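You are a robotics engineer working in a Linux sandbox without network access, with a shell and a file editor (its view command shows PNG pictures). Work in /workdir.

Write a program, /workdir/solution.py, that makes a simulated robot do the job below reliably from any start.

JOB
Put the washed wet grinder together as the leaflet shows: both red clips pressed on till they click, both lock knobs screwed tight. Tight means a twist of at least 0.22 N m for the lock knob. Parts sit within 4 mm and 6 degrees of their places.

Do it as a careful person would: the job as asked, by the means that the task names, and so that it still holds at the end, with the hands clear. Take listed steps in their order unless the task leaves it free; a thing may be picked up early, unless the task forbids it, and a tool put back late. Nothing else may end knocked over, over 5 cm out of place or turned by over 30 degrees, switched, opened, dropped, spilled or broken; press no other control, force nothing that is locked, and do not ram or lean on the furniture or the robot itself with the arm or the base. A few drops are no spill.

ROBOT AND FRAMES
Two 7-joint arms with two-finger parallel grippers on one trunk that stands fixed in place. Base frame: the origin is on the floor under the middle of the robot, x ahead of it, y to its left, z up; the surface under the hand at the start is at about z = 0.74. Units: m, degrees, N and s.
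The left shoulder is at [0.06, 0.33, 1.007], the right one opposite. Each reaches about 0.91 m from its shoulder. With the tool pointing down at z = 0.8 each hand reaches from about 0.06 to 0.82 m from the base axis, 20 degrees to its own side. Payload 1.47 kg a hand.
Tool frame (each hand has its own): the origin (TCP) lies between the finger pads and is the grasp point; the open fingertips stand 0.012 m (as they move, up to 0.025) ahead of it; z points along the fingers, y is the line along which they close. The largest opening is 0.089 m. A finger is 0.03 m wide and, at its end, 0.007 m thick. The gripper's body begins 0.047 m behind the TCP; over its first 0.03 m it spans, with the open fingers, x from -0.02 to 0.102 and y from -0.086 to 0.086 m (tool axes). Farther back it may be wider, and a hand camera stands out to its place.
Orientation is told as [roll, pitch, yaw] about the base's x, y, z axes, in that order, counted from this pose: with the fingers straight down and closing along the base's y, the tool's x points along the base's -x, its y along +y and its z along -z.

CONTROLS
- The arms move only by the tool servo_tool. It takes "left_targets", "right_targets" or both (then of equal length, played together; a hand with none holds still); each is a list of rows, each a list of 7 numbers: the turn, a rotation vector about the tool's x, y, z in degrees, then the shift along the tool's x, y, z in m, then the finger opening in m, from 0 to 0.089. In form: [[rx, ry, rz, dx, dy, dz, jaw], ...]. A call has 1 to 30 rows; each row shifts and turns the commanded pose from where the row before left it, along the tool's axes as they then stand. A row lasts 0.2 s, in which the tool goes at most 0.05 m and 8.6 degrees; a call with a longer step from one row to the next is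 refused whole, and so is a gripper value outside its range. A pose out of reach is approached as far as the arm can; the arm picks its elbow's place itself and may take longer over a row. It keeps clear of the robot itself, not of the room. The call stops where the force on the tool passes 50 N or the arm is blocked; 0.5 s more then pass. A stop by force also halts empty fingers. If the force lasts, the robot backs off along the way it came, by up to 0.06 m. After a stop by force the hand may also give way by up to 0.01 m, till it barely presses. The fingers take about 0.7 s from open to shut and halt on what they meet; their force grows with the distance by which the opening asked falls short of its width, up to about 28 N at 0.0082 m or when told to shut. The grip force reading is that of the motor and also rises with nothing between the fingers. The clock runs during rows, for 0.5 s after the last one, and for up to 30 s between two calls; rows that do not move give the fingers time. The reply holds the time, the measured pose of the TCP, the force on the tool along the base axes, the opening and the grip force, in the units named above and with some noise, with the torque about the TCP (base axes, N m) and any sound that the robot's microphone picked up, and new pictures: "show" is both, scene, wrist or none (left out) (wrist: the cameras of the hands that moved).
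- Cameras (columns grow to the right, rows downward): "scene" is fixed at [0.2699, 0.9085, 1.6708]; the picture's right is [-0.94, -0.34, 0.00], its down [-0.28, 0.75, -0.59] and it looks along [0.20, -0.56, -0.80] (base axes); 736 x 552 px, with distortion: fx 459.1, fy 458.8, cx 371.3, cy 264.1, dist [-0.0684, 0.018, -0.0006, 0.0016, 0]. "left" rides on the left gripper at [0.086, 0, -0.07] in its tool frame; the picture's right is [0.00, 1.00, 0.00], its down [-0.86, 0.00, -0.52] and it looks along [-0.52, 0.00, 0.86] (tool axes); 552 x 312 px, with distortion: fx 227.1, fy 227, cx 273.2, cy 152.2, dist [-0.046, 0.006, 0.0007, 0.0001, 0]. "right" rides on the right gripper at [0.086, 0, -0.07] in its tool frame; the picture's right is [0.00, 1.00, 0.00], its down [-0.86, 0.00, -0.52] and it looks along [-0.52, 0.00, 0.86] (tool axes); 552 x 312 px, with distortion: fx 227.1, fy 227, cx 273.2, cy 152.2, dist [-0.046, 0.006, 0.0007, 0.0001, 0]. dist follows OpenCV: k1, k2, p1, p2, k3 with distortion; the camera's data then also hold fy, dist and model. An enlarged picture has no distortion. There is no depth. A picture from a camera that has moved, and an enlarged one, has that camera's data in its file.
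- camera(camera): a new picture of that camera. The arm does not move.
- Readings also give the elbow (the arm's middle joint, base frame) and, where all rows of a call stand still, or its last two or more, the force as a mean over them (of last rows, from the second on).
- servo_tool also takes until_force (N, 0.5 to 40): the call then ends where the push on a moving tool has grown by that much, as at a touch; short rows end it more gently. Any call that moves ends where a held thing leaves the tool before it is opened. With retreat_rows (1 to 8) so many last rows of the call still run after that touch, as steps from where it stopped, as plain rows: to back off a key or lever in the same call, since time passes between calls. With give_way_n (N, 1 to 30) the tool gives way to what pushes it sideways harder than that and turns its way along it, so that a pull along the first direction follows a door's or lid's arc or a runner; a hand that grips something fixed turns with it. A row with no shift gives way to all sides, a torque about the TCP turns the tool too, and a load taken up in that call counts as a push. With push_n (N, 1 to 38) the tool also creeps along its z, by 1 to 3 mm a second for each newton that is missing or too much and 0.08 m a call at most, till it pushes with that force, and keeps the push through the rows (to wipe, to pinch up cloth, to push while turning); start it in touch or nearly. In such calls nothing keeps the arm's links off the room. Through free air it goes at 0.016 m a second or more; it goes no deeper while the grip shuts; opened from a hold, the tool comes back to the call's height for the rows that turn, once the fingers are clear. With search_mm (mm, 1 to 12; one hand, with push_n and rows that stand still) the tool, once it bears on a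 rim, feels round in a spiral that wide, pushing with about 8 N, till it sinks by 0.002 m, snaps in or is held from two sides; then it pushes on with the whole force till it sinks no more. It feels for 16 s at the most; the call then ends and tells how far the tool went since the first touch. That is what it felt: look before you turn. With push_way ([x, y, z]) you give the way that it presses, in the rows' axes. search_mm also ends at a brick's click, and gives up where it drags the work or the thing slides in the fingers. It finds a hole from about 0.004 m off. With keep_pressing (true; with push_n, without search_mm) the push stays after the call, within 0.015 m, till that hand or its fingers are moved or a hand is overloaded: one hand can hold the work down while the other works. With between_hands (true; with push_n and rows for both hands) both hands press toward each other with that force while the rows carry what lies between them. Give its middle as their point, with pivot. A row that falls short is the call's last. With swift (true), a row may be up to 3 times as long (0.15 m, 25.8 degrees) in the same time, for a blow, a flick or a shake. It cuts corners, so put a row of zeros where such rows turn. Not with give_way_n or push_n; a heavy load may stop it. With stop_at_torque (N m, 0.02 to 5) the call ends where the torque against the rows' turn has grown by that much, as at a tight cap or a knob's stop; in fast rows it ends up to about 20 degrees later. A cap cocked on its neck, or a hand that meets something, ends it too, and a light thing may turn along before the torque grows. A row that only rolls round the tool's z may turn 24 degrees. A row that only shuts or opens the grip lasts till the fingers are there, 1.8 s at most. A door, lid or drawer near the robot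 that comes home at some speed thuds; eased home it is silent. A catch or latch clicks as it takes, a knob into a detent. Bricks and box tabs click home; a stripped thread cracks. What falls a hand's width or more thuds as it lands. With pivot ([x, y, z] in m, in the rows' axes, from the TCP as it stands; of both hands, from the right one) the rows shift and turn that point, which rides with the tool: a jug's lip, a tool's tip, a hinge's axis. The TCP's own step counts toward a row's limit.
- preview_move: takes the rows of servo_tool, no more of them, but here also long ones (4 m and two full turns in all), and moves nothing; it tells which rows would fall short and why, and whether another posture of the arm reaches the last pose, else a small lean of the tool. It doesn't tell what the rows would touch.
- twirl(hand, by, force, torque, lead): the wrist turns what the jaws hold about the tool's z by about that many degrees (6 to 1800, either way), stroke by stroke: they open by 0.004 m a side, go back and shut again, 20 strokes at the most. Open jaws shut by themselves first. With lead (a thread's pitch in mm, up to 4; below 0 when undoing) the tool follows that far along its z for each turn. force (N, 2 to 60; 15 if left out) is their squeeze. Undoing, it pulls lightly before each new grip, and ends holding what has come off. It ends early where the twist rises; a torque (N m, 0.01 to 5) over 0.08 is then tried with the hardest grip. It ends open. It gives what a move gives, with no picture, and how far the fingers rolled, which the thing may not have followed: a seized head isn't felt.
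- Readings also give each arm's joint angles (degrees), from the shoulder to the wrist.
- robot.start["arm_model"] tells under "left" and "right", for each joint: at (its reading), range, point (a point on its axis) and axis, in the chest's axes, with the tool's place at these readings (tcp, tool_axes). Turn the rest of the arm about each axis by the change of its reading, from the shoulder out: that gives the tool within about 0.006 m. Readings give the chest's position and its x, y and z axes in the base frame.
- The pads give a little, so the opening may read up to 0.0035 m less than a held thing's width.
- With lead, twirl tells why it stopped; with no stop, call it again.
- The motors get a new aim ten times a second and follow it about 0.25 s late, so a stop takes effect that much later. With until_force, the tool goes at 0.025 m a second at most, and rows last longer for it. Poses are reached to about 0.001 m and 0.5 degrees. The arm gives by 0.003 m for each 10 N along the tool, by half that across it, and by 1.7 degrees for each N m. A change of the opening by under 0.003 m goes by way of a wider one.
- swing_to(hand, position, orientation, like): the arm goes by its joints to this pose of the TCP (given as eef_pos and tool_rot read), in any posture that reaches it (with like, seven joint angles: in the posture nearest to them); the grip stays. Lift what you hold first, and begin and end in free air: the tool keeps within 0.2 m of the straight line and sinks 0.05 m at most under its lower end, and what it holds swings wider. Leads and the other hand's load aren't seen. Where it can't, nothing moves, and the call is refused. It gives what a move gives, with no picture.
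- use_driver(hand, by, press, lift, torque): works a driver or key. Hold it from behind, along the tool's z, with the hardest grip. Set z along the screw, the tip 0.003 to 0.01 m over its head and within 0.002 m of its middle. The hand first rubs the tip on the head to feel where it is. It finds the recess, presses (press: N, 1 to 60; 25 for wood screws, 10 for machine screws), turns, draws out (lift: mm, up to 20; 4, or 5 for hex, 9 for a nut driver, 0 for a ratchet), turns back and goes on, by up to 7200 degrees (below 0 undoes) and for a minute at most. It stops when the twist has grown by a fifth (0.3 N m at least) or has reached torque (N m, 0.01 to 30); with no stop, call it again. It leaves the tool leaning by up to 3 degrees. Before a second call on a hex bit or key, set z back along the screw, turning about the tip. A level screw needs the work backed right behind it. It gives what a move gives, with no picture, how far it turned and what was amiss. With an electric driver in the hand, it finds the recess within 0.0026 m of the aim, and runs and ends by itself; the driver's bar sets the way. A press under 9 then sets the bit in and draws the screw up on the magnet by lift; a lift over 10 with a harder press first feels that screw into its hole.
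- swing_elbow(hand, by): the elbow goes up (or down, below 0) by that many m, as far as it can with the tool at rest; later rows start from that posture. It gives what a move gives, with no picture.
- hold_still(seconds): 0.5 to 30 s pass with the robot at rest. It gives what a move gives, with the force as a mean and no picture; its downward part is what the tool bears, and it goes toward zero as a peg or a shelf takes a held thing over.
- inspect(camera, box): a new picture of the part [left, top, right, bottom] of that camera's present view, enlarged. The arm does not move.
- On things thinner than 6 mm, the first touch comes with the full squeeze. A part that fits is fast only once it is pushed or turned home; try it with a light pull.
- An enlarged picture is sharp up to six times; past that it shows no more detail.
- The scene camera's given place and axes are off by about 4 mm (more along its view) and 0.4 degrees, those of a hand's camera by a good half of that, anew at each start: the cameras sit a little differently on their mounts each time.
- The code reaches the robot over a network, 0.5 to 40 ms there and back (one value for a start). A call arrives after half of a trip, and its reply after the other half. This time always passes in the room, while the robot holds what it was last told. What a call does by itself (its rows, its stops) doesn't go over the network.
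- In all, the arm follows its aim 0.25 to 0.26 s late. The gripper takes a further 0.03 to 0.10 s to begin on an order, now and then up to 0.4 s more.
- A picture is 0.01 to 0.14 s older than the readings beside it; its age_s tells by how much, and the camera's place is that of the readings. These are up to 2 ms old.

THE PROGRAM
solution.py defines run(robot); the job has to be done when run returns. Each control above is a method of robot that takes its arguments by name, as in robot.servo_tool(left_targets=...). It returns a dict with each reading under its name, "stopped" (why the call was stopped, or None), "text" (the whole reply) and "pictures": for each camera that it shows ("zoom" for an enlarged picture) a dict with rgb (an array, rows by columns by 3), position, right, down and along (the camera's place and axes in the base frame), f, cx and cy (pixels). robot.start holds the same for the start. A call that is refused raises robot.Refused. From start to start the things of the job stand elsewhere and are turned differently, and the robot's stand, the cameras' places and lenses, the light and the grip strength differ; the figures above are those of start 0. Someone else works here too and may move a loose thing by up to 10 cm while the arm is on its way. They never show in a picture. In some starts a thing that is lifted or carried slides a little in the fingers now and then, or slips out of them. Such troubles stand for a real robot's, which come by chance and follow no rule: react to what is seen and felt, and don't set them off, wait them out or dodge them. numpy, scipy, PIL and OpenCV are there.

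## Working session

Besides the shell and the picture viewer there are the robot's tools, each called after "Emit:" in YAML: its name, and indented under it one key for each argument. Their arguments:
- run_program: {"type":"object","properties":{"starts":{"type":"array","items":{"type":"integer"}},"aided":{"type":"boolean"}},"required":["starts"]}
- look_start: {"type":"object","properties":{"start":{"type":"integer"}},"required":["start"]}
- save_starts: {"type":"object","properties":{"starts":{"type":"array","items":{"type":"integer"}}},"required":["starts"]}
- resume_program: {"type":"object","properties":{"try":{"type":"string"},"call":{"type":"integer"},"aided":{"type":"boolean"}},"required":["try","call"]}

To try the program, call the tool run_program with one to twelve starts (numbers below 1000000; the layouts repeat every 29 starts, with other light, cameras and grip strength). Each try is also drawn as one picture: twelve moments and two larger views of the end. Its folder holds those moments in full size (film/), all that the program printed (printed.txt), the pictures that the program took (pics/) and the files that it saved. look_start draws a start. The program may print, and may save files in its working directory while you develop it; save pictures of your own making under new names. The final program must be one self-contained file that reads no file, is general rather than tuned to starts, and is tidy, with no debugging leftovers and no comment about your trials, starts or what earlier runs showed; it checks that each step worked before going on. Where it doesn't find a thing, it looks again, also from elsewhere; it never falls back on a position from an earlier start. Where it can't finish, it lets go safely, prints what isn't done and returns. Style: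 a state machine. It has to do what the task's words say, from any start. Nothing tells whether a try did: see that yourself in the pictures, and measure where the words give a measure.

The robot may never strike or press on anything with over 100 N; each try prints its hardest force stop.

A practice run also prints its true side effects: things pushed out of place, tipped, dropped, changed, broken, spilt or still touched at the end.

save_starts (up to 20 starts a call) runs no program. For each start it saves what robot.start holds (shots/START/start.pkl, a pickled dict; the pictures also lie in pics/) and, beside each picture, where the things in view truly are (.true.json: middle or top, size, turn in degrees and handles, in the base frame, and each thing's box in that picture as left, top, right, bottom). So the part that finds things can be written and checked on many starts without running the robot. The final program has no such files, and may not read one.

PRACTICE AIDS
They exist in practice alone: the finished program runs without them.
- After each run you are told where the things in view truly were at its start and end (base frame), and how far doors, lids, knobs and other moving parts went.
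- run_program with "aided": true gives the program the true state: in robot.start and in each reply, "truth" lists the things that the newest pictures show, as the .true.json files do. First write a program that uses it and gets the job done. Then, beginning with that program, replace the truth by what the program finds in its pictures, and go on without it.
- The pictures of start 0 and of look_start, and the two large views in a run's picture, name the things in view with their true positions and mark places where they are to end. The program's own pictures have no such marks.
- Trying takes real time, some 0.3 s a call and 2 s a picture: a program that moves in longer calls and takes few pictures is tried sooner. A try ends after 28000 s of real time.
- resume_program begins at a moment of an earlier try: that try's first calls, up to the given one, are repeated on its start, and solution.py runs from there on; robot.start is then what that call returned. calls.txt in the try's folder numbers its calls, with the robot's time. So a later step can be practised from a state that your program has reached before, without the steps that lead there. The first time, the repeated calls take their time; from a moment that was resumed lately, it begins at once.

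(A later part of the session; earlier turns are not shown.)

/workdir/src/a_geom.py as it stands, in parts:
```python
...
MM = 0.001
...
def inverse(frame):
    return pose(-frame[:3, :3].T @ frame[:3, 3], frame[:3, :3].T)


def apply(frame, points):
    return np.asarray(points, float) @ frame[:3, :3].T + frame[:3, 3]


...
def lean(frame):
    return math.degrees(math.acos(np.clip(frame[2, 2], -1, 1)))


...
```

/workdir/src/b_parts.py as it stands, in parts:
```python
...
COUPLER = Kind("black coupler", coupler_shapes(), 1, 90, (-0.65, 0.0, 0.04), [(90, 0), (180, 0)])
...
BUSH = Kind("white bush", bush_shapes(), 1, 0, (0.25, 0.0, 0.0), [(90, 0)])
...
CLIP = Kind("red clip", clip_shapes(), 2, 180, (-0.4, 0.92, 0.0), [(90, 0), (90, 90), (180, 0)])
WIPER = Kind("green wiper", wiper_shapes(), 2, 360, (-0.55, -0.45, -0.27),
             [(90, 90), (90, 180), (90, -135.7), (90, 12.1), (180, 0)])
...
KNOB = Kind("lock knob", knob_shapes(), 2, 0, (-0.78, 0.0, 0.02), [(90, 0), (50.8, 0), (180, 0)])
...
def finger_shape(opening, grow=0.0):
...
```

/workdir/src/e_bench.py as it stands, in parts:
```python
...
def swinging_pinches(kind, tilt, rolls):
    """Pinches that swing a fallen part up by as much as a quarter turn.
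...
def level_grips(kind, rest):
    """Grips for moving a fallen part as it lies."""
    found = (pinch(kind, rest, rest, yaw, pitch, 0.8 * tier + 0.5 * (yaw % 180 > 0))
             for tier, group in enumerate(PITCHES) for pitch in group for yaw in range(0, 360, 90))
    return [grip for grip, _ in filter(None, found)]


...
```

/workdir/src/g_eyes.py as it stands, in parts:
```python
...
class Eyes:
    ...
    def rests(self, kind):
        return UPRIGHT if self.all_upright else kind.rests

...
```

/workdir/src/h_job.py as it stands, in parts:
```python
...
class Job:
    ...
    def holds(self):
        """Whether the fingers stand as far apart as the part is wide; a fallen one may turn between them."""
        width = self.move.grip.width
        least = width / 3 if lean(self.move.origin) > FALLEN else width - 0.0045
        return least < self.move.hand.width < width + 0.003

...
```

```bash
cd /workdir; cat src/b_parts.py
```

```text
# ---------------------------------------------------------------- the parts (mm, origin under the middle)

TABLE = 0.74
STUD_X, STUD_Y, STUD_TOP, TOWER_TOP = 172.0, 33.0, 248.0, 222.0
DRUM_FOOT = 53.0, 15.0
STONE_AXIS = shift(z=28 * MM) @ turn("y", 90)
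WIPER_BLADE = shift(-1 * MM, 6 * MM) @ turn("z", -34)


def at(x, y, z):
    return shift(x * MM, y * MM, z * MM)


def disc(radius, x=0.0, y=0.0):
    """A coarse outline round a circle, for clearance tests."""
    return circle(radius / math.cos(math.pi / 16), x, y, 16)


def square(half, x=0.0, y=0.0):
    return rectangle(x - half, x + half, y - half, y + half)


def rounded_block(x0, x1, half_width, z0, z1, radius):
    layers = [(rectangle(x0, x1, -half_width, half_width, radius + 0.5), z0)]
    for angle in np.radians([0, 30, 60, 90]):
        inset = radius * (1 - math.cos(angle))
        outline = rectangle(x0 + inset, x1 - inset, inset - half_width, half_width - inset, radius + 0.5 - inset)
        layers.append((outline, z1 - radius * (1 - math.sin(angle))))
    return layers


def base_shapes():
    look = Shape(7).loft(rounded_block(-117, 209, 109, 66, 84, 4.8))
    look.loft(rounded_block(135.5, 207.5, 59.8, 84, TOWER_TOP, 7.5))
    look.mark(circle(102.2, count=96), 84.6, -1).mark(circle(104.95, count=96), 84.6, 1)
    look.spacing = 1.5 * MM
    look.loft([(square(7.05), 84), (square(7.05), 95.7), (square(5.5), 98)])
    bulk = Shape(8).box(-119, 213, -112, 112, 0, 84).box(135, 208, -60, 60, 84, TOWER_TOP).box(-7, 7, -7, 7, 84, 98)
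    for y in (-STUD_Y, STUD_Y):
        stud, tip = circle(4, STUD_X, y, 16), circle(3, STUD_X, y, 16)
        look.loft([(stud, TOWER_TOP), (stud, STUD_TOP - 1.5), (tip, STUD_TOP)])
        bulk.prism(square(4, STUD_X, y), TOWER_TOP, STUD_TOP)
    return look, bulk


def leaflet_shapes():
    look = Shape(10).box(-210, 210, 0, 0.5, 0, 297, frame=shift(z=5 * MM) @ turn("x", -29.5))
    return look, Shape(10).loft([(rectangle(-216, 216, -8, 200), 0), (rectangle(-216, 216, 130, 165), 272)])


def coupler_shapes():
    look = Shape(2).loft([(circle(28), 0), (circle(28), 11.7), (circle(25), 16)])
    return look.mark(square(7.4), 16, 1).mark(square(7.4), 0, facing=-1), Shape(6).prism(disc(28), 0, 16)


def drum_shapes():
    look, bulk = Shape(7), Shape(10)
    look.mark(circle(99, count=96), 110, 1).mark(circle(102, count=96), 110, -1)
    look.spacing = 2 * MM
    look.loft([(circle(6, count=16), 27), (circle(6, count=16), 63), (circle(2.9, count=16), 69)])
    for angle in range(0, 360, 15):
        bulk.box(99.3, 102, -13.5, 13.5, DRUM_FOOT[1], 110, frame=turn("z", angle))
    bulk.loft([(disc(DRUM_FOOT[0]), 0), (disc(100), DRUM_FOOT[1]), (disc(100), 27)])
    return look, bulk.prism(square(6), 27, 69)


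def tipped(frame, angle):
    """The pose of the drum when it is rolled toward its +x, first over the edge of its foot, then of its wall."""
    radius, height = DRUM_FOOT
    knee = math.degrees(math.atan2(height, 102 - radius))
    for edge, share in ((at(radius, 0, 0), min(angle, knee)), (at(102, 0, height), max(0, angle - knee))):
        frame = frame @ edge @ turn("y", share) @ inverse(edge)
    return frame


def bush_shapes():
    return Shape(1.5).prism(circle(11), 0, 12).mark(circle(6.55), 12, 1), Shape(6).prism(disc(11), 0, 12)


def cradle_shapes():
    look, bulk = Shape(3), Shape(8)
    for side in (-1, 1):
        look.box(-85, 85, side * 27, side * 32.4, 0, 7.4).box(side * 73.5, side * 85, -27, 27, 0, 7.4)
        look.box(-7.9, 7.9, side * 12.8, side * 68, 0, 7.4)
        peg = square(3.45, 0, side * 60)
        look.loft([(peg, 7.4), (peg, 31.8), (square(2.3, 0, side * 60), 34.3)])
        look.box(side * 82, side * 85, -4.5, 4.5, 7.4, 61.3).box(side * 73.5, side * 82, -4.5, 4.5, 7.4, 16)
        look.box(side * 9, side * 24.5, -4.6, 4.6, 5.5, 16)
        for x0, x1, z0, z1 in ((73.5, 85, 7.4, 61.3), (7, 24.5, 5.5, 39.8)):
            for y in (-1, 1):
                cheek, mouth = (rectangle(side * x0, side * x1, y * inner, y * 10.45) for inner in (4.6, 7))
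                look.loft([(cheek, z0), (cheek, z1 - 4.4), (mouth, z1)])
        bulk.box(side * 73.5, side * 85, -10.5, 10.5, 0, 61.5).prism(square(4, 0, side * 60), 0, 34.5)
    look.prism(circle(13.5, count=24), 5.5, 39.8).prism(circle(10, count=24), 39.8, 101.5)
    look.spacing = 1.5 * MM
    tang = rectangle(-9, 9, -4, 4)
    look.loft([(tang, 101.5), (tang, 115), (rectangle(-7.2, 7.2, -2.1, 2.1), 118)])
    bulk.box(-85, 85, -32.5, 32.5, 0, 7.5).box(-8, 8, -68, 68, 0, 7.5).box(-24.5, 24.5, -13.5, 13.5, 0, 40)
    return look, bulk.prism(disc(10), 40, 118)


def stone_shapes():
    look = Shape(2).loft([(circle(26.4), -23), (circle(28), -21.4), (circle(28), 21.4), (circle(26.4), 23)], STONE_AXIS)
    for z0, z1 in ((-32, -23), (23, 32)):
        look.prism(circle(4, count=12), z0, z1, frame=STONE_AXIS)
    return look, Shape(8).prism(disc(28), -23, 23, frame=STONE_AXIS).prism(square(4), -32, 32, frame=STONE_AXIS)


def clip_shapes():
    look = Shape(1.2).box(-8.35, 8.35, -13.4, 13.4, 0, 17.5).mark(rectangle(-5.95, 5.95, -10.9, 10.9), 0, facing=-1)
    return look, Shape(6).box(-8.5, 8.5, -13.5, 13.5, 0, 18)


def wiper_shapes():
    look, bulk = (Shape(spacing).box(-8.8, 8.8, -7.9, 7.9, 0, 44).box(-1.7, 1.7, 0, 29.3, 0, 34, frame=WIPER_BLADE)
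                  for spacing in (1.5, 6))
    return look.mark(square(3.9), 0, facing=-1), bulk


def lid_shapes():
    look = Shape(7).mark(circle(104, count=96), 9.8).prism(circle(19.5), 9.8, 24).mark(circle(12), 24, 1)
    return look, Shape(10).prism(disc(104), 0, 10).prism(disc(20), 10, 24)


def arm_shapes():
    look = Shape(4).prism(rectangle(-21.6, 160, -19.9, 19.9, 8), 0, 13).prism(rectangle(148.2, 197.8, -53.6, 53.6, 10), 0, 13)
    look.spacing = 1.5 * MM
    look.mark(rectangle(-9.85, 9.85, -4.9, 4.9), 13, 1)
    for y in (-STUD_Y, STUD_Y):
        look.mark(circle(4.7, STUD_X, y, 20), 13, 1)
    return look, Shape(8).box(-22, 150, -20, 20, 0, 13).box(148, 198, -54, 54, 0, 13)


def knob_shapes():
    look = Shape(2).loft([(circle(15.7), 7), (circle(15.7), 21), (circle(15), 22)]).prism(circle(10), 0, 7)
    return look.mark(circle(4, count=16), 0, facing=-1), Shape(6).prism(disc(16.5), 0, 22)


def pedestal_shapes():
    shape = Shape(20).prism(disc(70), 0, 330)
    return shape, shape


class Kind:
    """A sort of part: `look` is its shape for the cameras, `bulk` for clearance; it repeats every `period` degrees.

    `tint` is its colour against the worktop: log ratios of brightness, red to green and blue to green.
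    `falls` are the ways (tilt, roll) in which it may come to lie if it is dropped."""

    def __init__(self, name, shapes, count, period, tint, falls=()):
        self.name, self.count, self.period, self.tint = name, count, period, np.array(tint)
        self.look, self.bulk = shapes
        corners = np.concatenate(self.bulk.corners)
        self.low, self.high = corners.min(0), corners.max(0)
        self.middle = (self.low + self.high) / 2
        self.radius = float(np.linalg.norm((corners - self.middle)[:, :2], axis=1).max())
        self.box = np.array(list(itertools.product(*zip(self.low, self.high))))
        self.hull = np.concatenate(self.look.corners) if falls else corners
        self.rests = [np.eye(4)] + [self.resting(tilt, roll) for tilt, roll in falls]

    def resting(self, tilt, roll):
        """Its pose on a surface when it is rolled about its own z, then tilted about y."""
        frame = turn("y", tilt) @ turn("z", roll)
        return raised(frame, -apply(frame, self.hull)[:, 2].min())


BASE = Kind("grinder base", base_shapes(), 1, 360, (0.5, 0.0, 0.0))
LEAFLET = Kind("leaflet", leaflet_shapes(), 1, 360, (0.2, 0.0, 0.0))
COUPLER = Kind("black coupler", coupler_shapes(), 1, 90, (-0.65, 0.0, 0.04), [(90, 0), (180, 0)])
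DRUM = Kind("grinder drum", drum_shapes(), 1, 0, (-0.65, 0.0, 0.0))
BUSH = Kind("white bush", bush_shapes(), 1, 0, (0.25, 0.0, 0.0), [(90, 0)])
CRADLE = Kind("roller cradle", cradle_shapes(), 1, 180, (-0.45, -0.38, 0.45))
STONE = Kind("roller stone", stone_shapes(), 2, 180, (-0.4, 0.0, 0.02), [(68.1, 0)])
CLIP = Kind("red clip", clip_shapes(), 2, 180, (-0.4, 0.92, 0.0), [(90, 0), (90, 90), (180, 0)])
WIPER = Kind("green wiper", wiper_shapes(), 2, 360, (-0.55, -0.45, -0.27),
             [(90, 90), (90, 180), (90, -135.7), (90, 12.1), (180, 0)])
LID = Kind("drum lid", lid_shapes(), 1, 0, (-0.2, 0.0, 0.0))
ARM = Kind("lock arm", arm_shapes(), 1, 360, (0.45, 0.0, -0.03))
KNOB = Kind("lock knob", knob_shapes(), 2, 0, (-0.78, 0.0, 0.02), [(90, 0), (50.8, 0), (180, 0)])
PEDESTAL = Kind("arm pedestal", pedestal_shapes(), 2, 0, (0.5, 0.0, 0.0))
LARGE = (BASE, DRUM, LID, ARM)
SMALL = (CRADLE, WIPER, CLIP, COUPLER, KNOB, STONE, BUSH)
SHELVES = ((BASE, at(45, 0, 84)), (BASE, at(STUD_X, 0, TOWER_TOP)), (DRUM, at(0, 0, 27)), (LID, at(0, 0, 10)),
           (ARM, at(88, 0, 13)))
SEEN, CLEAR, SURE = 0.3, 0.37, 0.5


class Thing:
    """A thing in the room: `score` tells how surely it was seen; a fitted part has a `seat` on its `support`.

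    It is `upset` if it may have been disturbed since it was last looked at from all sides."""

    def __init__(self, kind, frame, score=1.0):
        self.kind, self.frame, self.score, self.upset = kind, frame, score, False
        self.sighting = self.support = self.seat = self.in_hand = None

    @property
    def middle(self):
        return apply(self.frame, self.kind.middle)

    @property
    def foot(self):
        """The point under its middle, level with its lowest corner."""
        return np.r_[self.middle[:2], apply(self.frame, self.kind.hull)[:, 2].min()]

    @property
    def top(self):
        return float(apply(self.frame, self.kind.box)[:, 2].max())

    def gap(self, points, cap):
        """The least distance from any of the points to this thing, if under `cap`."""
        local = apply(inverse(self.frame), points)
        local = local[((local > self.kind.low - cap) & (local < self.kind.high + cap)).all(1)]
        if not len(local):
            return cap
        return min(cap, *(float((local @ normals.T - offsets).max(1).min()) for normals, offsets in self.kind.bulk.solids))


# ---------------------------------------------------------------- the hand (tool frame)

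def tip_reach(opening):
    """How far the fingertips stand ahead of the TCP; the linkage swings them forward as it shuts."""
    return math.sqrt(0.055 ** 2 - (0.0355 - (0.089 - opening) / 2) ** 2) - 0.030


def finger_shape(opening, grow=0.0):
    half, tip = opening / 2 / MM, tip_reach(opening) / MM
    knuckle_y = half + np.interp(opening, [0.02, 0.06, 0.089], [52, 47, 41.5])
    knuckle_z = tip - np.interp(opening, [0, 0.02, 0.06, 0.089], [61, 68, 77, 80])
    shape = Shape(5)
    for side in (-1, 1):
        shape.box(-15 - grow, 15 + grow, side * (half - grow), side * (half + 7 + grow), tip - 38, tip + grow)
        shape.box(-8 - grow, 8 + grow, side * (half + 7), side * (half + 14 + grow), tip - 40, tip - 9 + grow)
        shape.loft([(rectangle(-13, 13, side * (half + 3), side * knuckle_y), knuckle_z - 6),
                    (rectangle(-13, 13, side * (half + 3), side * knuckle_y), knuckle_z + 4),
                    (rectangle(-14, 14, side * (half + 3), side * (half + 19)), tip - 39)])
    return shape


def palm_points():
    shape = Shape(7)
    for z0, z1 in ((-75, -47), (-103, -75), (-131, -103), (-160, -131)):
        shape.loft([(rectangle(np.interp(z, [-160, -47], [-38, -20]), np.interp(z, [-160, -47], [38, 29]), -52, 52), z)
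                    for z in (z0, z1)])
    shape.box(-57, -32, -13, 13, -120, -82)
    camera = shift(92 * MM, 0, -83 * MM) @ turn("y", -31)
    shape.box(-13, 13, -13, 13, -13, 13, frame=camera).box(-72, -13, -5, 5, -5, 5, frame=camera)
    return shape.point


PALM = palm_points()


@functools.lru_cache(maxsize=None)
def hand_points(millimetres):
    """Points on the fingertips, and on the rest of the hand, at that opening."""
    points = finger_shape(millimetres * MM).point
    low = points[:, 2] > tip_reach(millimetres * MM) - 0.0385
    return points[low], np.r_[points[~low], PALM]
```

View /workdir/pics/a.png

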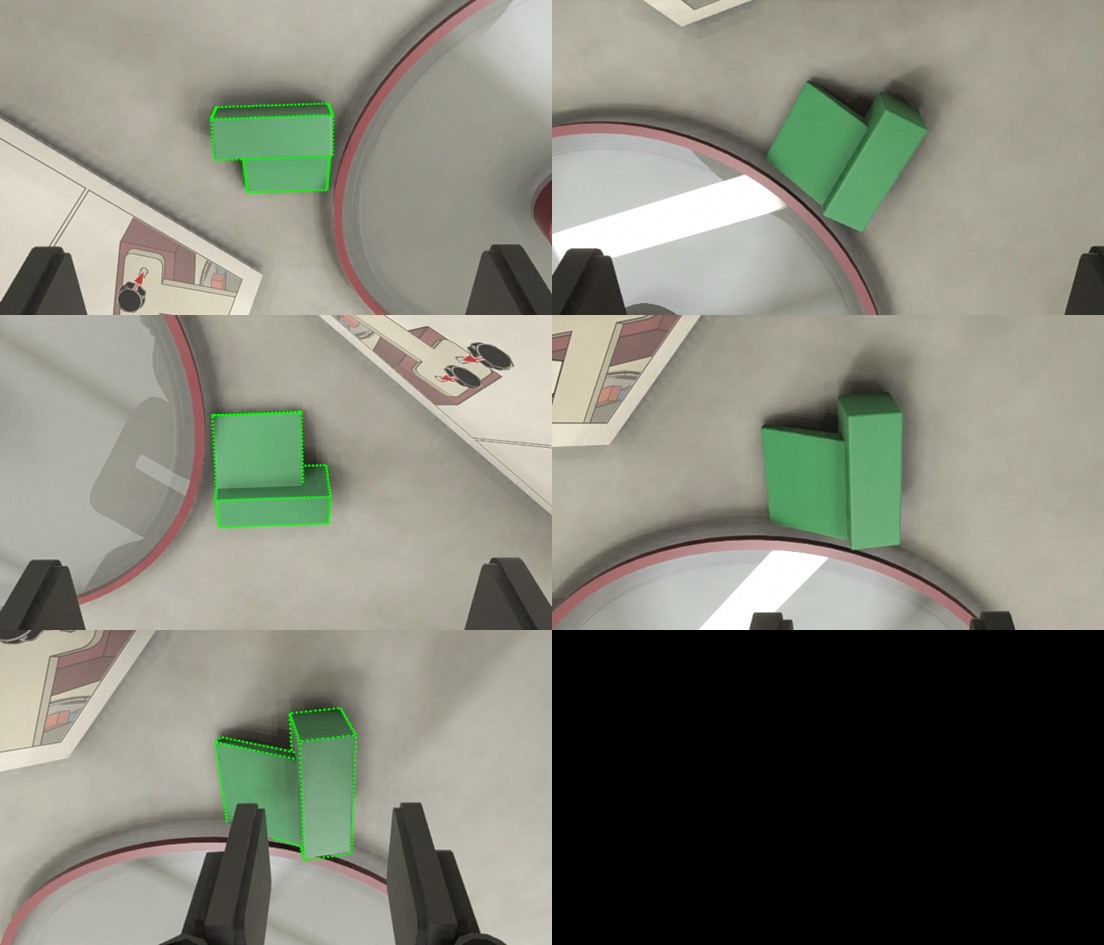

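```bash
cd /workdir; sed -n 95,194p src/a_geom.py; cat dev/grip_test.py dev/right_test.py
```

```text
def circle(radius, x=0.0, y=0.0, count=48):
    angles = np.arange(count) * 2 * np.pi / count
    return np.c_[x + radius * np.cos(angles), y + radius * np.sin(angles)]


def rectangle(x0, x1, y0, y1, corner=0.0):
    (x0, x1), (y0, y1) = sorted((x0, x1)), sorted((y0, y1))
    corners = [(x1 - corner, y1 - corner), (x0 + corner, y1 - corner),
               (x0 + corner, y0 + corner), (x1 - corner, y0 + corner)]
    if not corner:
        return np.array(corners, float)
    arcs = np.radians(np.arange(4)[:, None] * 90 + np.linspace(0, 90, 6))
    return np.concatenate([np.c_[x + corner * np.cos(a), y + corner * np.sin(a)] for (x, y), a in zip(corners, arcs)])


class Shape:
    """Convex solids, and samples of their edges: point, tangent, and the normals of the two faces."""

    def __init__(self, spacing):
        self.spacing = spacing * MM
        self.solids = []
        self.corners = []
        self.point, self.tangent, self.first, self.second = (np.zeros((0, 3)) for _ in range(4))
        self.sharp = np.zeros(0, bool)
        self.contrast = np.zeros(0)

    def add_edges(self, starts, ends, first, second):
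        lengths = np.linalg.norm(ends - starts, axis=1)
        counts = np.maximum(1, np.round(lengths / self.spacing)).astype(int)
        edge = np.repeat(np.arange(len(starts)), counts)
        share = np.concatenate([(np.arange(n) + 0.5) / n for n in counts])[:, None]
        self.point = np.r_[self.point, starts[edge] + share * (ends - starts)[edge]]
        self.tangent = np.r_[self.tangent, unit(ends - starts)[edge]]
        self.first, self.second = np.r_[self.first, first[edge]], np.r_[self.second, second[edge]]
        self.sharp = np.r_[self.sharp, ((first * second).sum(1) < 0.8)[edge]]
        self.contrast = np.r_[self.contrast, np.zeros(len(edge))]

    def loft(self, layers, frame=np.eye(4), edges=True):
        """A convex solid through (outline, height) layers, from the bottom up."""
        rings = [apply(frame, np.c_[outline, np.full(len(outline), z)] * MM) for outline, z in layers]
        cap = np.tile(frame[:3, 2], (len(rings[0]), 1))
        bands = [unit(np.cross(np.roll(a, -1, 0) - a, b - a)) for a, b in zip(rings, rings[1:])]
        normals = np.concatenate(bands + [-cap[:1], cap[:1]])
        anchors = np.concatenate(rings[:-1] + [rings[0][:1], rings[-1][:1]])
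        self.solids.append((normals, (normals * anchors).sum(1)))
        self.corners.append(np.concatenate(rings))
        if edges:
            for ring, below, above in zip(rings, [-cap] + bands, bands + [cap]):
                self.add_edges(ring, np.roll(ring, -1, 0), below, above)
            for a, b, band in zip(rings, rings[1:], bands):
                self.add_edges(a, b, np.roll(band, 1, 0), band)
        return self

    def prism(self, outline, z0, z1, **options):
        return self.loft([(outline, z0), (outline, z1)], **options)

    def box(self, x0, x1, y0, y1, z0, z1, **options):
        return self.prism(rectangle(x0, x1, y0, y1), z0, z1, **options)

    def mark(self, outline, z, contrast=0, facing=1.0):
        """A line on a flat face (a hole's rim, or paint); contrast is 1 where it is brighter outside."""
        ring = np.c_[outline, np.full(len(outline), z)] * MM
        normal = np.tile(UP * facing, (len(ring), 1))
        known = len(self.sharp)
        self.add_edges(ring, np.roll(ring, -1, 0), normal, normal)
        self.sharp[known:] = True
        self.contrast[known:] = contrast * facing
        return self

    def hides(self, points, eye, gap=0.4 * MM):
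        """Which points lie in or behind a solid as seen from the eye (all in the shape's frame)."""
        rays = eye - points
        lengths = np.linalg.norm(rays, axis=1)
        rays = rays / lengths[:, None]
        hidden = np.zeros(len(points), bool)
        for normals, offsets in self.solids:
            room = offsets - 0.05 * MM - points @ normals.T
            slope = rays @ normals.T
            slope[np.abs(slope) < 1e-9] = 1e-9
            crossing = room / slope
            enter = np.where(slope < 0, crossing, gap).max(1)
            leave = np.where(slope > 0, crossing, np.inf).min(1)
            hidden |= (np.maximum(enter, gap) < leave) & (enter < lengths)
        return hidden

    def holds(self, points, margin=0.0):
        """For each point, in how many solids (grown by the margin) it lies."""
        return sum(((points @ normals.T - offsets).max(1) < margin).astype(int) for normals, offsets in self.solids)

    def seen_edges(self, eye):
        """The samples that are a visible outline or crease from the eye, or a mark that isn't seen too obliquely."""
        rays = unit(eye - self.point)
        first, second = (self.first * rays).sum(1), (self.second * rays).sum(1)
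        least = 0.25 * (self.first == self.second).all(1)
        index = np.flatnonzero((first * second < 0) | ((first > least) & self.sharp))
        index = index[~self.hides(self.point[index], eye)]
        if len(self.solids) > 1:
            index = index[self.holds(self.point[index], 0.05 * MM) < 2]
        return index
exec(open('/workdir/dev/off.py').read())
def f3(v,k=1000): return '['+' '.join(f'{x*k:.1f}' for x in v)+']'
def fd(F): return f3(F[:3,3])+f3(np.degrees(rotation_vector(F)),1)
for run in sys.argv[1:]:
    ST,V=run_data(run);L=ST['list']
    class R: start=ST['start']
    src=open('/workdir/dev/hook.py').read();g=dict(globals());g['KINDS']={**KINDS,'arm pedestal':PEDESTAL};g['N']=[0];exec(src[src.index('def restore'):src.index('def wrap_log')],g)
    for i,S in enumerate(L[:-5]):
        if [s['state'] for s in L[i:i+5]]!=['take','lift','carry','align','insert']: continue
        job=Job(R());g['restore'](job,S);mv=job.move;h=mv.hand;t=mv.thing
        if t.kind is DRUM: continue
        job.rig.reply={**job.rig.reply,**L[i+1]['reply']};h.wait=lambda *a:None
        def use(n):
            v=V[n];job.eyes.zoom_on=lambda *a:v
        old=[[d for nm,d,_ in L[k]['things'] if d['in_hand'] is not None and nm==t.kind.name and d['seat'] is None] for k in (i+1,i+4)]
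        old=[L[k]['things'][L[k]['move']['thing']][1]['in_hand'] for k in (i+1,i+4)]
        use(L[i+1]['n']);job.eyes.measure_grip(h,t,mv.grip);h.load=t;a=t.in_hand
        for k in (i+2,i+3):
            n=min(n for n in V if n>L[k]['n']);use(n);job.rig.reply={**job.rig.reply,**L[k+1]['reply']}
            h.bias=h.bias+V[n].tool[:3,3]-h.tool[:3,3]
            job.eyes.measure_slide(h)
        b=t.in_hand;q=Match(V[n],t.kind.look,V[n].tool@b,job.bench.screens(t)).quality();q0=Match(V[n],t.kind.look,V[n].tool@old[1],job.bench.screens(t)).quality()
        mid=lambda F:apply(F,t.kind.middle)
        d=mid(b)-mid(old[1]);flag='<<<' if np.abs(d).max()>0.0005 or angle_between(b,old[1])>1.5 else ''
        print(run[-2:],i,t.kind.name[-6:],'grip',f3(mid(a)-mid(old[0])),'final',f3(d),'%.1f'%angle_between(b,old[1]),'q %.2f/%.2f'%(q,q0),flag,flush=True)
exec(open('/workdir/dev/off.py').read())
def put(hand,tool,width):
    q=hand.posture(tool)
    if q is None: return False
    y,p,r=Rotation.from_matrix(tool[:3,:3]@TOOL_DOWN).as_euler('ZYX',degrees=True)
    hand.rig.reply={**hand.rig.reply,hand.side+'_eef_pos':tool[:3,3]-hand.bias,hand.side+'_tool_rot':[r,p,y],hand.side+'_joint angles':np.degrees(q),hand.side+'_grip_width':width};return True
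rng=np.random.default_rng(int(sys.argv[2]))
for n in map(int,sys.argv[1].split(',')):
    V,things,log=load(n);job=Job(Fake(n));bench=job.bench;bench.things+=things;bench.note_places()
    for h in job.rig.hands: h.calibrated=True
    out=[]
    for seat in SEATS:
        kind=seat.kind;th=bench.loose(kind)[0];home=th.frame
        if len(kind.rests)>1 and (kind in(CLIP,WIPER,KNOB) or rng.random()<.5):
            rest=kind.rests[rng.integers(1,len(kind.rests))]
            for k in range(20):
                th.frame=turned(kind,np.r_[apply(home,kind.middle)[:2]+rng.normal(0,.015,2),TABLE],[rng.uniform(0,360)],rest)[0]
                if bench.gap(apply(th.frame,kind.bulk.point),[th])>0.004: break
            txt=f'{kind.name.split()[1]}{lean(rest):.0f}:';t0=time.time()
            for k in range(4):
                if lean(th.frame)<FALLEN: break
                for h in job.rig.hands: put(h,h.park,0.04)
                mv=job.planner.righting(th)
                if not mv:
                    tilt=lean(th.frame);roll=math.degrees(math.atan2(th.frame[2,1],-th.frame[2,0]));r=kind.resting(tilt,roll)
                    lv=np.isfinite([(job.planner.arm_cost(h,th.frame@g.frame,.07),job.planner.hand_cost(th.frame@g.frame,(g.width,g.width+.009),th,th.frame)) for g in level_grips(kind,r) for h in job.rig.hands])
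                    txt+=f' NONE at {th.middle[:2].round(2)} level {len(lv)} {lv.sum(0)} both {lv.all(1).sum()} gap {bench.gap(apply(th.frame,kind.bulk.point),[th]):.3f} spots {len(job.planner.free_spots(th))}';break
                h=mv.hand;put(h,h.park,mv.opening)
                g=h.above(th.frame@mv.grip.frame,mv.grip.depth+0.072);ok1=bench.has_room(h,g) and bench.route(h,g)
                put(h,raised(th.frame@mv.grip.frame,0.025),mv.grip.width);h.load=th;th.in_hand=inverse(mv.grip.frame)
                ok2=any(bench.has_room(h,g) and bench.route(h,g) for g in [h.above(mv.target@mv.grip.frame,HOVER+m) for m in(0.045,0)]);h.load=None
                txt+=f" {h.side[0]}{mv.cost:.0f}>{lean(mv.target):.0f}{'' if ok1 else '!APPR'}{'' if ok2 else '!CARRY'}"
                th.frame=raised(mv.target,TABLE-apply(mv.target,np.concatenate(kind.look.corners))[:,2].min())
            out.append(txt+f' {time.time()-t0:.0f}s')
        th.support=bench.one(seat.support);th.frame=th.support.frame@seat.frame;th.seat=seat
    print(n,' | '.join(o for o in out if 'NONE' in o or '!' in o or '-v' in sys.argv),len(out),flush=True)
```

```bash
cd /workdir; for r in 77 94 97; do echo "--- $r"; grep -E "PLAN|SETBACK|tell_rest|^== (search|examine|retry|review)" runs/033_start$r/log.txt | cut -c1-150 | uniq; done; for r in runs/033_*; do echo $r snaps $(grep -c -i "snap" $r/log.txt) torque $(grep -c "rose to the torque" $r/log.txt) retry $(grep -c "^== retry" $r/log.txt) ease $(grep -c "^== ease" $r/log.txt); done
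```

```text
--- 77
 PLAN 2s black coupler left cost 3.4 pitch 0  from [279.5 148.3 0.0] h12.5 l0.0 to [451.1 230.9 85.3] h90.0 l0.0
!! SETBACK the black coupler is no longer in the fingers
== examine #11 n155 real 225 cpu 20
 tell_rest 7.2s black coupler views 6 0.80 [451.2 231.2 84.3] h90.5 l0.0 z[0.0 -0.0 1.0] up[0.0 0.0 1.0] 
 PLAN 1s grinder drum left cost 0.8 pitch 0  from [321.8 480.9 0.0] h158.1 l0.0 to [451.1 230.9 87.3] h135.0 l0.0
 PLAN 3s white bush left cost 4.7 pitch 0  from [283.3 86.9 -0.0] h-0.9 l0.0 to [451.1 230.9 114.3] h75.0 l0.0
 PLAN 0s roller cradle left cost 0.0 pitch 0  from [282.0 -126.8 0.0] h100.9 l0.0 to [452.1 231.1 119.8] h90.0 l0.1
 PLAN 0s roller stone right cost 4.1 pitch 0  from [560.7 -252.1 -0.0] h59.6 l0.0 to [452.1 182.5 113.7] h89.9 l0.1
 PLAN 1s roller stone right cost 5.0 pitch 0 RELAY from [418.0 -80.4 -0.0] h101.8 l0.0 to [354.6 -104.3 0.0] h90.0 l0.0
 PLAN 0s roller stone left cost 2.4 pitch 0  from [355.4 -106.3 0.0] h90.3 l0.0 to [451.3 280.6 115.4] h89.9 l0.1
 PLAN 1s red clip left cost 4.5 pitch 24  from [271.8 44.5 -0.0] h65.0 l0.0 to [452.6 310.6 173.7] h89.4 l0.2
 PLAN 2s red clip right cost 7.8 pitch 24 RELAY from [293.1 261.3 -0.0] h129.0 l0.0 to [379.6 -79.3 0.0] h180.0 l0.0
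 PLAN 0s red clip left cost 2.9 pitch 12  from [380.0 -79.2 0.0] h179.7 l0.0 to [450.8 152.6 172.8] h89.2 l0.1
 PLAN 0s green wiper left cost 1.7 pitch 0  from [516.3 710.9 -0.0] h-49.4 l0.0 to [512.5 230.2 127.5] h-90.8 l0.1
 PLAN 0s green wiper left cost 1.8 pitch 0  from [289.3 656.5 0.0] h-135.5 l0.0 to [392.4 232.3 127.2] h89.5 l0.1
 PLAN 0s drum lid left cost 0.3 pitch 0  from [587.8 552.7 0.0] h0.3 l0.0 to [452.1 231.4 189.8] h-0.0 l0.1
 PLAN 0s lock arm left cost 0.2 pitch 0  from [492.8 -121.4 0.0] h-4.0 l0.0 to [451.1 230.9 222.3] h-90.0 l0.0
!! SETBACK stopped in row 7 (left hand): the held thing left the tool; the commanded pose is now the measured one
== search #139 n609 real 1014 cpu 49
 PLAN 0s lock arm left cost 1.6 pitch 0  from [486.2 -122.8 0.0] h-3.4 l0.0 to [451.1 230.9 222.3] h-90.0 l0.0
 PLAN 1s lock knob right cost 2.1 pitch 0  from [389.9 -304.3 -0.0] h-4.5 l0.0 to [484.0 58.8 235.3] h-0.0 l0.0
 PLAN 1s lock knob left cost 5.7 pitch 12 RELAY from [234.6 -277.3 -0.0] h-0.6 l0.0 to [404.6 -79.3 0.0] h120.0 l0.0
 PLAN 0s lock knob right cost 2.1 pitch 0  from [404.5 -79.4 -0.0] h120.0 l0.0 to [418.0 58.9 235.3] h120.0 l0.0
--- 94
 PLAN 5s black coupler right cost 12.7 pitch 44 RELAY from [276.4 383.5 0.0] h83.7 l0.0 to [272.7 58.4 0.0] h0.0 l0.0
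!! SETBACK the black coupler is no longer in the fingers
== search #8 n123 real 201 cpu 22
== examine #10 n142 real 227 cpu 24
 tell_rest 3.4s black coupler views 6 0.76 [272.4 57.7 -0.0] h4.4 l0.0 z[0.0 0.0 1.0] up[-0.0 -0.0 1.0] 
 PLAN 1s black coupler left cost 2.3 pitch 0  from [272.4 57.7 -0.0] h4.4 l0.0 to [449.4 280.5 84.7] h0.0 l0.0
 PLAN 1s grinder drum left cost 0.4 pitch 0  from [323.4 548.6 0.0] h134.4 l0.0 to [449.4 280.5 86.7] h135.0 l0.0
 PLAN 4s white bush left cost 8.9 pitch 24  from [496.5 431.7 -0.0] h0.1 l0.0 to [449.4 280.5 113.7] h15.0 l0.0
 PLAN 0s roller cradle left cost 0.0 pitch 0  from [280.2 -79.5 0.0] h92.4 l0.0 to [449.1 280.8 119.2] h90.0 l0.0
 PLAN 1s roller stone right cost 5.7 pitch 0  from [420.3 -245.1 0.0] h22.9 l0.0 to [449.2 231.7 113.2] h90.0 l0.0
 PLAN 1s roller stone right cost 5.3 pitch 0 RELAY from [418.0 -14.3 -0.0] h86.4 l0.0 to [322.7 -41.6 0.0] h135.0 l0.0
 PLAN 0s roller stone left cost 2.5 pitch 0  from [323.7 -41.4 0.0] h134.8 l0.0 to [449.7 329.0 114.9] h90.1 l0.1
 PLAN 1s red clip right cost 3.8 pitch 0  from [227.6 148.5 0.0] h15.5 l0.0 to [450.1 201.4 172.7] h-89.5 l0.1
== search #82 n424 real 719 cpu 43
== examine #84 n432 real 737 cpu 44
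 tell_rest 4.3s red clip views 6 0.84 [243.3 89.4 -0.0] h15.5 l0.0 z[-0.0 -0.0 1.0] up[0.0 -0.0 1.0] 
 PLAN 1s red clip left cost 2.3 pitch 0  from [243.3 89.4 -0.0] h15.5 l0.0 to [450.1 201.4 172.7] h90.5 l0.1
 PLAN 0s red clip left cost 6.3 pitch 24  from [272.6 138.8 -0.0] h69.4 l0.0 to [449.7 360.3 172.1] h90.0 l0.0
 PLAN 0s green wiper left cost 1.6 pitch 0  from [406.0 725.4 0.0] h57.0 l0.0 to [389.5 281.2 127.0] h90.2 l0.1
 PLAN 1s green wiper left cost 8.9 pitch 12 RELAY from [298.1 880.1 0.0] h135.9 l0.0 to [386.6 -22.0 0.0] h-45.0 l0.0
 PLAN 0s green wiper left cost 4.2 pitch 12  from [387.0 -22.6 -0.0] h-44.8 l0.0 to [509.6 280.5 127.2] h-89.7 l0.6
 PLAN 0s drum lid left cost 0.3 pitch 0  from [572.8 609.3 0.0] h1.5 l0.0 to [449.1 280.7 189.3] h0.0 l0.0
 PLAN 0s lock arm left cost 0.0 pitch 0  from [534.8 25.5 0.0] h-87.1 l0.0 to [449.4 280.5 221.7] h-90.0 l0.0
 PLAN 1s lock knob left cost 0.6 pitch 0  from [417.4 -117.6 0.0] h-5.4 l0.0 to [416.4 108.6 234.8] h0.0 l0.0
 PLAN 0s lock knob right cost 2.1 pitch 0  from [569.0 -266.6 0.0] h-0.0 l0.0 to [482.4 108.6 234.8] h0.0 l0.0
--- 97
 PLAN 1s black coupler right cost 3.6 pitch 0  from [259.8 282.8 0.0] h84.2 l0.0 to [449.2 229.0 84.6] h0.1 l0.1
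== search #4 n118 real 185 cpu 19
 PLAN 1s black coupler right cost 3.2 pitch 0  from [219.2 226.9 0.0] h88.8 l0.0 to [449.2 229.0 84.6] h90.1 l0.1
 PLAN 1s grinder drum left cost 0.5 pitch 0  from [339.3 508.9 -0.0] h133.7 l0.0 to [449.2 229.0 86.6] h135.1 l0.1
 PLAN 2s white bush right cost 6.6 pitch 12  from [267.2 366.1 -0.0] h0.3 l0.0 to [449.2 229.0 113.6] h-44.9 l0.1
 PLAN 0s roller cradle left cost 0.0 pitch 0  from [286.9 -126.7 0.0] h97.3 l0.0 to [450.3 230.8 121.7] h90.1 l0.1
 PLAN 0s roller stone left cost 2.5 pitch 0  from [417.5 -171.8 -0.0] h99.1 l0.0 to [450.0 279.3 113.3] h90.1 l0.1
!! SETBACK stopped in row 8 (left hand): the held thing left the tool; the commanded pose is now the measured one
== search #52 n301 real 505 cpu 30
== examine #54 n320 real 536 cpu 36
 tell_rest 4.2s roller stone views 3 0.59 [370.4 -15.7 0.0] h-104.6 l0.0 z[0.0 0.0 1.0] up[0.0 0.0 1.0] 
 PLAN 1s roller stone right cost 4.0 pitch 0  from [437.4 -383.9 0.0] h99.4 l0.0 to [450.2 181.3 113.4] h90.1 l0.1
 PLAN 4s roller stone left cost 7.7 pitch 41 RELAY from [370.4 -15.7 0.0] h-104.6 l0.0 to [354.8 -83.9 0.0] h-135.0 l0.0
 PLAN 0s roller stone left cost 2.2 pitch 0  from [352.8 -83.7 -0.0] h-134.8 l0.0 to [449.5 280.5 115.7] h-89.9 l0.1
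 PLAN 1s red clip left cost 4.6 pitch 12  from [308.1 146.9 -0.0] h9.9 l0.0 to [449.1 309.7 172.6] h90.3 l0.2
 PLAN 2s red clip right cost 6.5 pitch 0 RELAY from [286.9 44.8 -0.0] h69.8 l0.0 to [379.8 -83.9 0.0] h45.0 l0.0
 PLAN 0s red clip left cost 3.0 pitch 12  from [378.8 -82.8 0.0] h45.3 l0.0 to [449.6 151.4 172.9] h-90.0 l0.0
 PLAN 0s green wiper left cost 1.6 pitch 0  from [530.8 768.7 -0.0] h-90.3 l0.0 to [509.8 230.1 126.4] h-90.1 l0.1
!! SETBACK stopped in row 12 (left hand): the held thing left the tool; the commanded pose is now the measured one
== search #119 n543 real 941 cpu 56
== examine #121 n549 real 955 cpu 61
 tell_rest 11.7s green wiper views 6 0.80 [570.6 629.2 11.8] h10.8 l90.0 z[-0.2 1.0 0.0] up[0.7 -0.7 0.0] 
 PLAN 0s green wiper left cost 8.5 pitch 38 RELAY from [570.6 629.2 11.8] h10.8 l90.0 to [369.7 -76.9 0.0] h-105.7 l0.0
== examine #131 n593 real 1045 cpu 74
 tell_rest 7.5s green wiper views 6 0.62 [368.7 -77.3 0.0] h-108.1 l0.0 z[0.0 -0.0 1.0] up[-0.0 -0.0 1.0] 
 PLAN 0s green wiper left cost 2.7 pitch 0  from [275.2 719.3 0.0] h-151.6 l0.0 to [509.8 230.1 126.4] h-90.1 l0.1
 PLAN 0s green wiper left cost 2.5 pitch 0  from [368.7 -77.3 0.0] h-108.1 l0.0 to [390.0 230.7 127.1] h90.1 l0.1
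 PLAN 0s drum lid left cost 0.3 pitch 0  from [583.4 527.8 0.0] h1.5 l0.0 to [450.0 230.4 189.4] h0.1 l0.1
 PLAN 0s lock arm right cost 1.6 pitch 0  from [677.5 -230.6 0.0] h-174.0 l0.0 to [449.3 228.9 221.6] h-89.9 l0.1
== examine #175 n773 real 1373 cpu 86
 tell_rest 3.2s lock knob views 6 0.56 [484.3 -54.4 0.0] h-175.9 l0.0 z[-0.0 0.0 1.0] up[-0.0 0.0 1.0] 
 PLAN 0s lock knob right cost 2.1 pitch 0  from [484.3 -54.4 0.0] h-175.9 l0.0 to [482.5 57.0 234.5] h-179.9 l0.1
 PLAN 1s lock knob left cost 6.4 pitch 24 RELAY from [287.0 -288.3 0.0] h2.0 l0.0 to [404.8 -83.9 0.0] h60.0 l0.0
 PLAN 0s lock knob right cost 2.1 pitch 0  from [404.9 -84.1 -0.0] h60.0 l0.0 to [416.5 56.9 234.5] h60.1 l0.1
runs/033_start75 snaps 2 torque 2 retry 2 ease 0
runs/033_start77 snaps 2 torque 2 retry 0 ease 1
runs/033_start78 snaps 2 torque 2 retry 1 ease 1
runs/033_start88 snaps 2 torque 2 retry 0 ease 1
runs/033_start90 snaps 2 torque 2 retry 2 ease 0
runs/033_start94 snaps 2 torque 2 retry 0 ease 0
runs/033_start96 snaps 2 torque 0 retry 0 ease 0
runs/033_start97 snaps 2 torque 2 retry 0 ease 1
runs/033_start98 snaps 2 torque 2 retry 1 ease 0
```

```bash
cd /workdir; export OMP_NUM_THREADS=1 OPENBLAS_NUM_THREADS=1; grep -n "\.point" src/c_vision.py src/g_eyes.py src/e_bench.py | cut -c1-170; cat > /tmp/p.py <<'E'
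exec(open('/workdir/dev/off.py').read())
def dense(kind):
    g=np.stack(np.meshgrid(*[np.arange(a,b,0.7*MM) for a,b in zip(kind.low,kind.high)]),-1).reshape(-1,3)
    return g[kind.look.holds(g)>0]
def pen(kind,g,P):
    worst=0
    for w in np.linspace(g.width,g.width+0.018,4):
        L=apply(inverse(g.frame),P)
        for n,o in finger_shape(w).solids: worst=max(worst,-(L@n.T-o).max(1).min())
    return worst/MM
for kind in (WIPER,CLIP,KNOB,BUSH,COUPLER):
    P=dense(kind)
    for rest in kind.rests[1:]:
        tilt=lean(rest);roll=math.degrees(math.atan2(rest[2,1],-rest[2,0]))
        print(kind.name,round(tilt),round(roll))
        print('  swing',[f'w{g.width/MM:.0f} d{g.depth/MM:.0f} p{pen(kind,g,P):.1f}' for g,a in swinging_pinches(kind,tilt,range(0,360,90) if tilt>170 else [roll])])
        G=level_grips(kind,rest)
        print('  level',len(G),' '.join(f'w{g.width/MM:.0f}p{pen(kind,g,P):.1f}' for g in G if kind is WIPER or pen(kind,g,P)>0.3))
E
python /tmp/p.py
```

```text
src/c_vision.py:121:            points = apply(frame, shape.point[index])
src/c_vision.py:128:        self.points = apply(frame, self.shape.point[self.index])
src/c_vision.py:129:        self.pixels = self.view.project(self.points)
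src/c_vision.py:130:        ahead = self.points + 0.2 * MM * self.shape.tangent[self.index] @ frame[:3, :3].T
src/c_vision.py:133:        self.grain = self.view.pixel_size(self.points.mean(0) if len(self.index) else frame[:3, 3])
src/c_vision.py:140:        gradient = np.stack([((self.view.project(self.points + step) - self.pixels) * self.normals).sum(1)
src/c_vision.py:189:            rows = np.hstack([sign * np.c_[gradient @ at[:3, :3], cross(match.points - at[:3, 3], gradient) @ at[:3, :3]]
src/c_vision.py:217:            local = np.ascontiguousarray(apply(inverse(view.frame), match.points).T[:, None], np.float32)
src/g_eyes.py:38:        return apply(one.frame, one.kind.middle + 0.7 * (one.kind.bulk.point - one.kind.middle))
src/g_eyes.py:195:        crowded = self.bench.gap(apply(thing.frame, kind.bulk.point), [thing]) < 0.02
src/g_eyes.py:295:            match, (x, _, z) = Match(view, shape, frame, screens), apply(inverse(view.tool) @ frame, thing.kind.bulk.point).T
src/e_bench.py:93:            parts.append(apply(hand.load.in_hand, hand.load.kind.bulk.point))
src/e_bench.py:276:    points, axes = apply(before, kind.look.point), tool_pose((0, 0, 0), 0, pitch)[:3, :3]
src/e_bench.py:489:        points = apply(thing.frame, thing.kind.bulk.point)
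src/e_bench.py:511:                points = apply(tipped(frame, angle), DRUM.bulk.point)
green wiper 90 90
  swing ['w26 d36 p0.0', 'w26 d36 p0.0']
  level 36 w26p0.0 w34p0.0 w26p0.0 w34p0.0 w26p0.0 w34p0.0 w26p0.0 w34p0.0 w26p0.0 w34p0.0 w26p0.0 w34p0.0 w26p0.0 w34p0.0 w26p0.0 w34p0.0 w26p0.0 w34p0.0 w26p0.0 w34p0.0 w26p0.0 w44p0.0 w11p2.8 w34p0.0 w11p2.8 w34p0.0 w26p0.0 w44p0.0 w26p0.0 w44p0.0 w11p2.9 w34p0.0 w11p2.9 w34p0.0 w26p0.0 w44p0.0
green wiper 90 180
  swing ['w39 d22 p0.0', 'w39 d23 p0.0']
  level 36 w39p0.0 w34p0.0 w39p0.0 w34p0.0 w39p0.0 w34p0.0 w39p0.0 w34p0.0 w39p0.0 w34p0.0 w39p0.0 w34p0.0 w39p0.0 w34p0.0 w39p0.0 w44p0.0 w39p0.0 w44p0.0 w39p0.0 w34p0.0 w39p0.0 w34p0.0 w39p0.0 w44p0.0 w39p0.0 w44p0.0 w39p0.0 w34p0.0 w39p0.0 w34p0.0 w39p0.0 w44p0.0 w39p0.0 w44p0.0 w39p0.0 w34p0.0
green wiper 90 -136
  swing ['w24 d20 p0.0', 'w24 d20 p0.0']
  level 36 w24p1.4 w44p0.0 w24p1.4 w44p0.0 w24p0.0 w44p0.0 w24p1.3 w44p0.0 w24p1.3 w44p0.0 w24p0.0 w44p0.0 w24p0.0 w44p0.0 w24p0.0 w44p0.0 w24p0.0 w44p0.0 w24p0.0 w44p0.0 w25p0.0 w44p0.0 w24p1.1 w44p0.0 w24p1.1 w44p0.0 w25p0.0 w44p0.0 w24p0.0 w44p0.0 w24p0.7 w44p0.0 w24p0.7 w44p0.0 w24p0.0 w44p0.0
green wiper 90 12
  swing ['w19 d16 p3.3', 'w18 d16 p3.5']
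  level 36 w16p3.5 w44p0.0 w16p3.5 w44p0.0 w16p3.5 w44p0.0 w17p3.5 w44p0.0 w17p3.5 w44p0.0 w16p3.5 w44p0.0 w16p3.5 w44p0.0 w16p3.5 w44p0.0 w16p3.5 w44p0.0 w16p3.5 w44p0.0 w17p3.5 w44p0.0 w19p3.4 w44p0.0 w19p3.4 w44p0.0 w17p3.5 w44p0.0 w17p3.5 w44p0.0 w18p3.5 w44p0.0 w18p3.5 w44p0.0 w17p3.5 w44p0.0
green wiper 180 0
  swing ['w19 d31 p3.3', 'w18 d29 p3.0', 'w11 d31 p2.7', 'w26 d36 p0.0', 'w39 d34 p0.0', 'w39 d29 p0.0', 'w18 d28 p0.0', 'w18 d22 p0.0']
  level 36 w39p0.0 w24p0.0 w39p0.0 w24p0.0 w39p0.0 w21p0.6 w39p0.0 w26p0.0 w39p0.0 w26p0.0 w39p0.0 w21p0.6 w39p0.0 w18p0.5 w39p0.0 w26p0.0 w39p0.0 w26p0.0 w39p0.0 w18p0.5 w39p0.0 w18p0.0 w39p0.0 w26p0.0 w39p0.0 w26p0.0 w39p0.0 w18p0.0 w39p0.0 w18p0.0 w39p0.0 w26p0.0 w39p0.0 w26p0.0 w39p0.0 w18p0.0
red clip 90 0
  swing ['w27 d14 p0.0', 'w27 d14 p0.0']
  level 36 
red clip 90 90
  swing ['w17 d24 p0.0', 'w17 d24 p0.0']
  level 36 
red clip 180 0
  swing ['w27 d14 p0.0', 'w27 d15 p0.0', 'w17 d14 p0.0', 'w17 d15 p0.0', 'w27 d14 p0.0', 'w27 d15 p0.0', 'w17 d14 p0.0', 'w17 d15 p0.0']
  level 36 
lock knob 90 0
  swing ['w31 d28 p0.0', 'w31 d29 p0.0']
  level 36 
lock knob 51 0
  swing ['w31 d31 p0.0', 'w31 d31 p0.0']
  level 36 
lock knob 180 0
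  swing ['w31 d19 p0.0', 'w31 d19 p0.0', 'w31 d19 p0.0', 'w31 d19 p0.0', 'w31 d19 p0.0', 'w31 d19 p0.0', 'w31 d19 p0.0', 'w31 d19 p0.0']
  level 36 
white bush 90 0
  swing ['w22 d19 p0.0']
  level 36 
black coupler 90 0
  swing ['w56 d53 p0.0', 'w56 d53 p0.0']
  level 36 
black coupler 180 0
  swing ['w56 d13 p0.0', 'w56 d13 p0.0', 'w56 d13 p0.0', 'w56 d13 p0.0', 'w56 d13 p0.0', 'w56 d13 p0.0', 'w56 d13 p0.0', 'w56 d13 p0.0']
  level 36 
```

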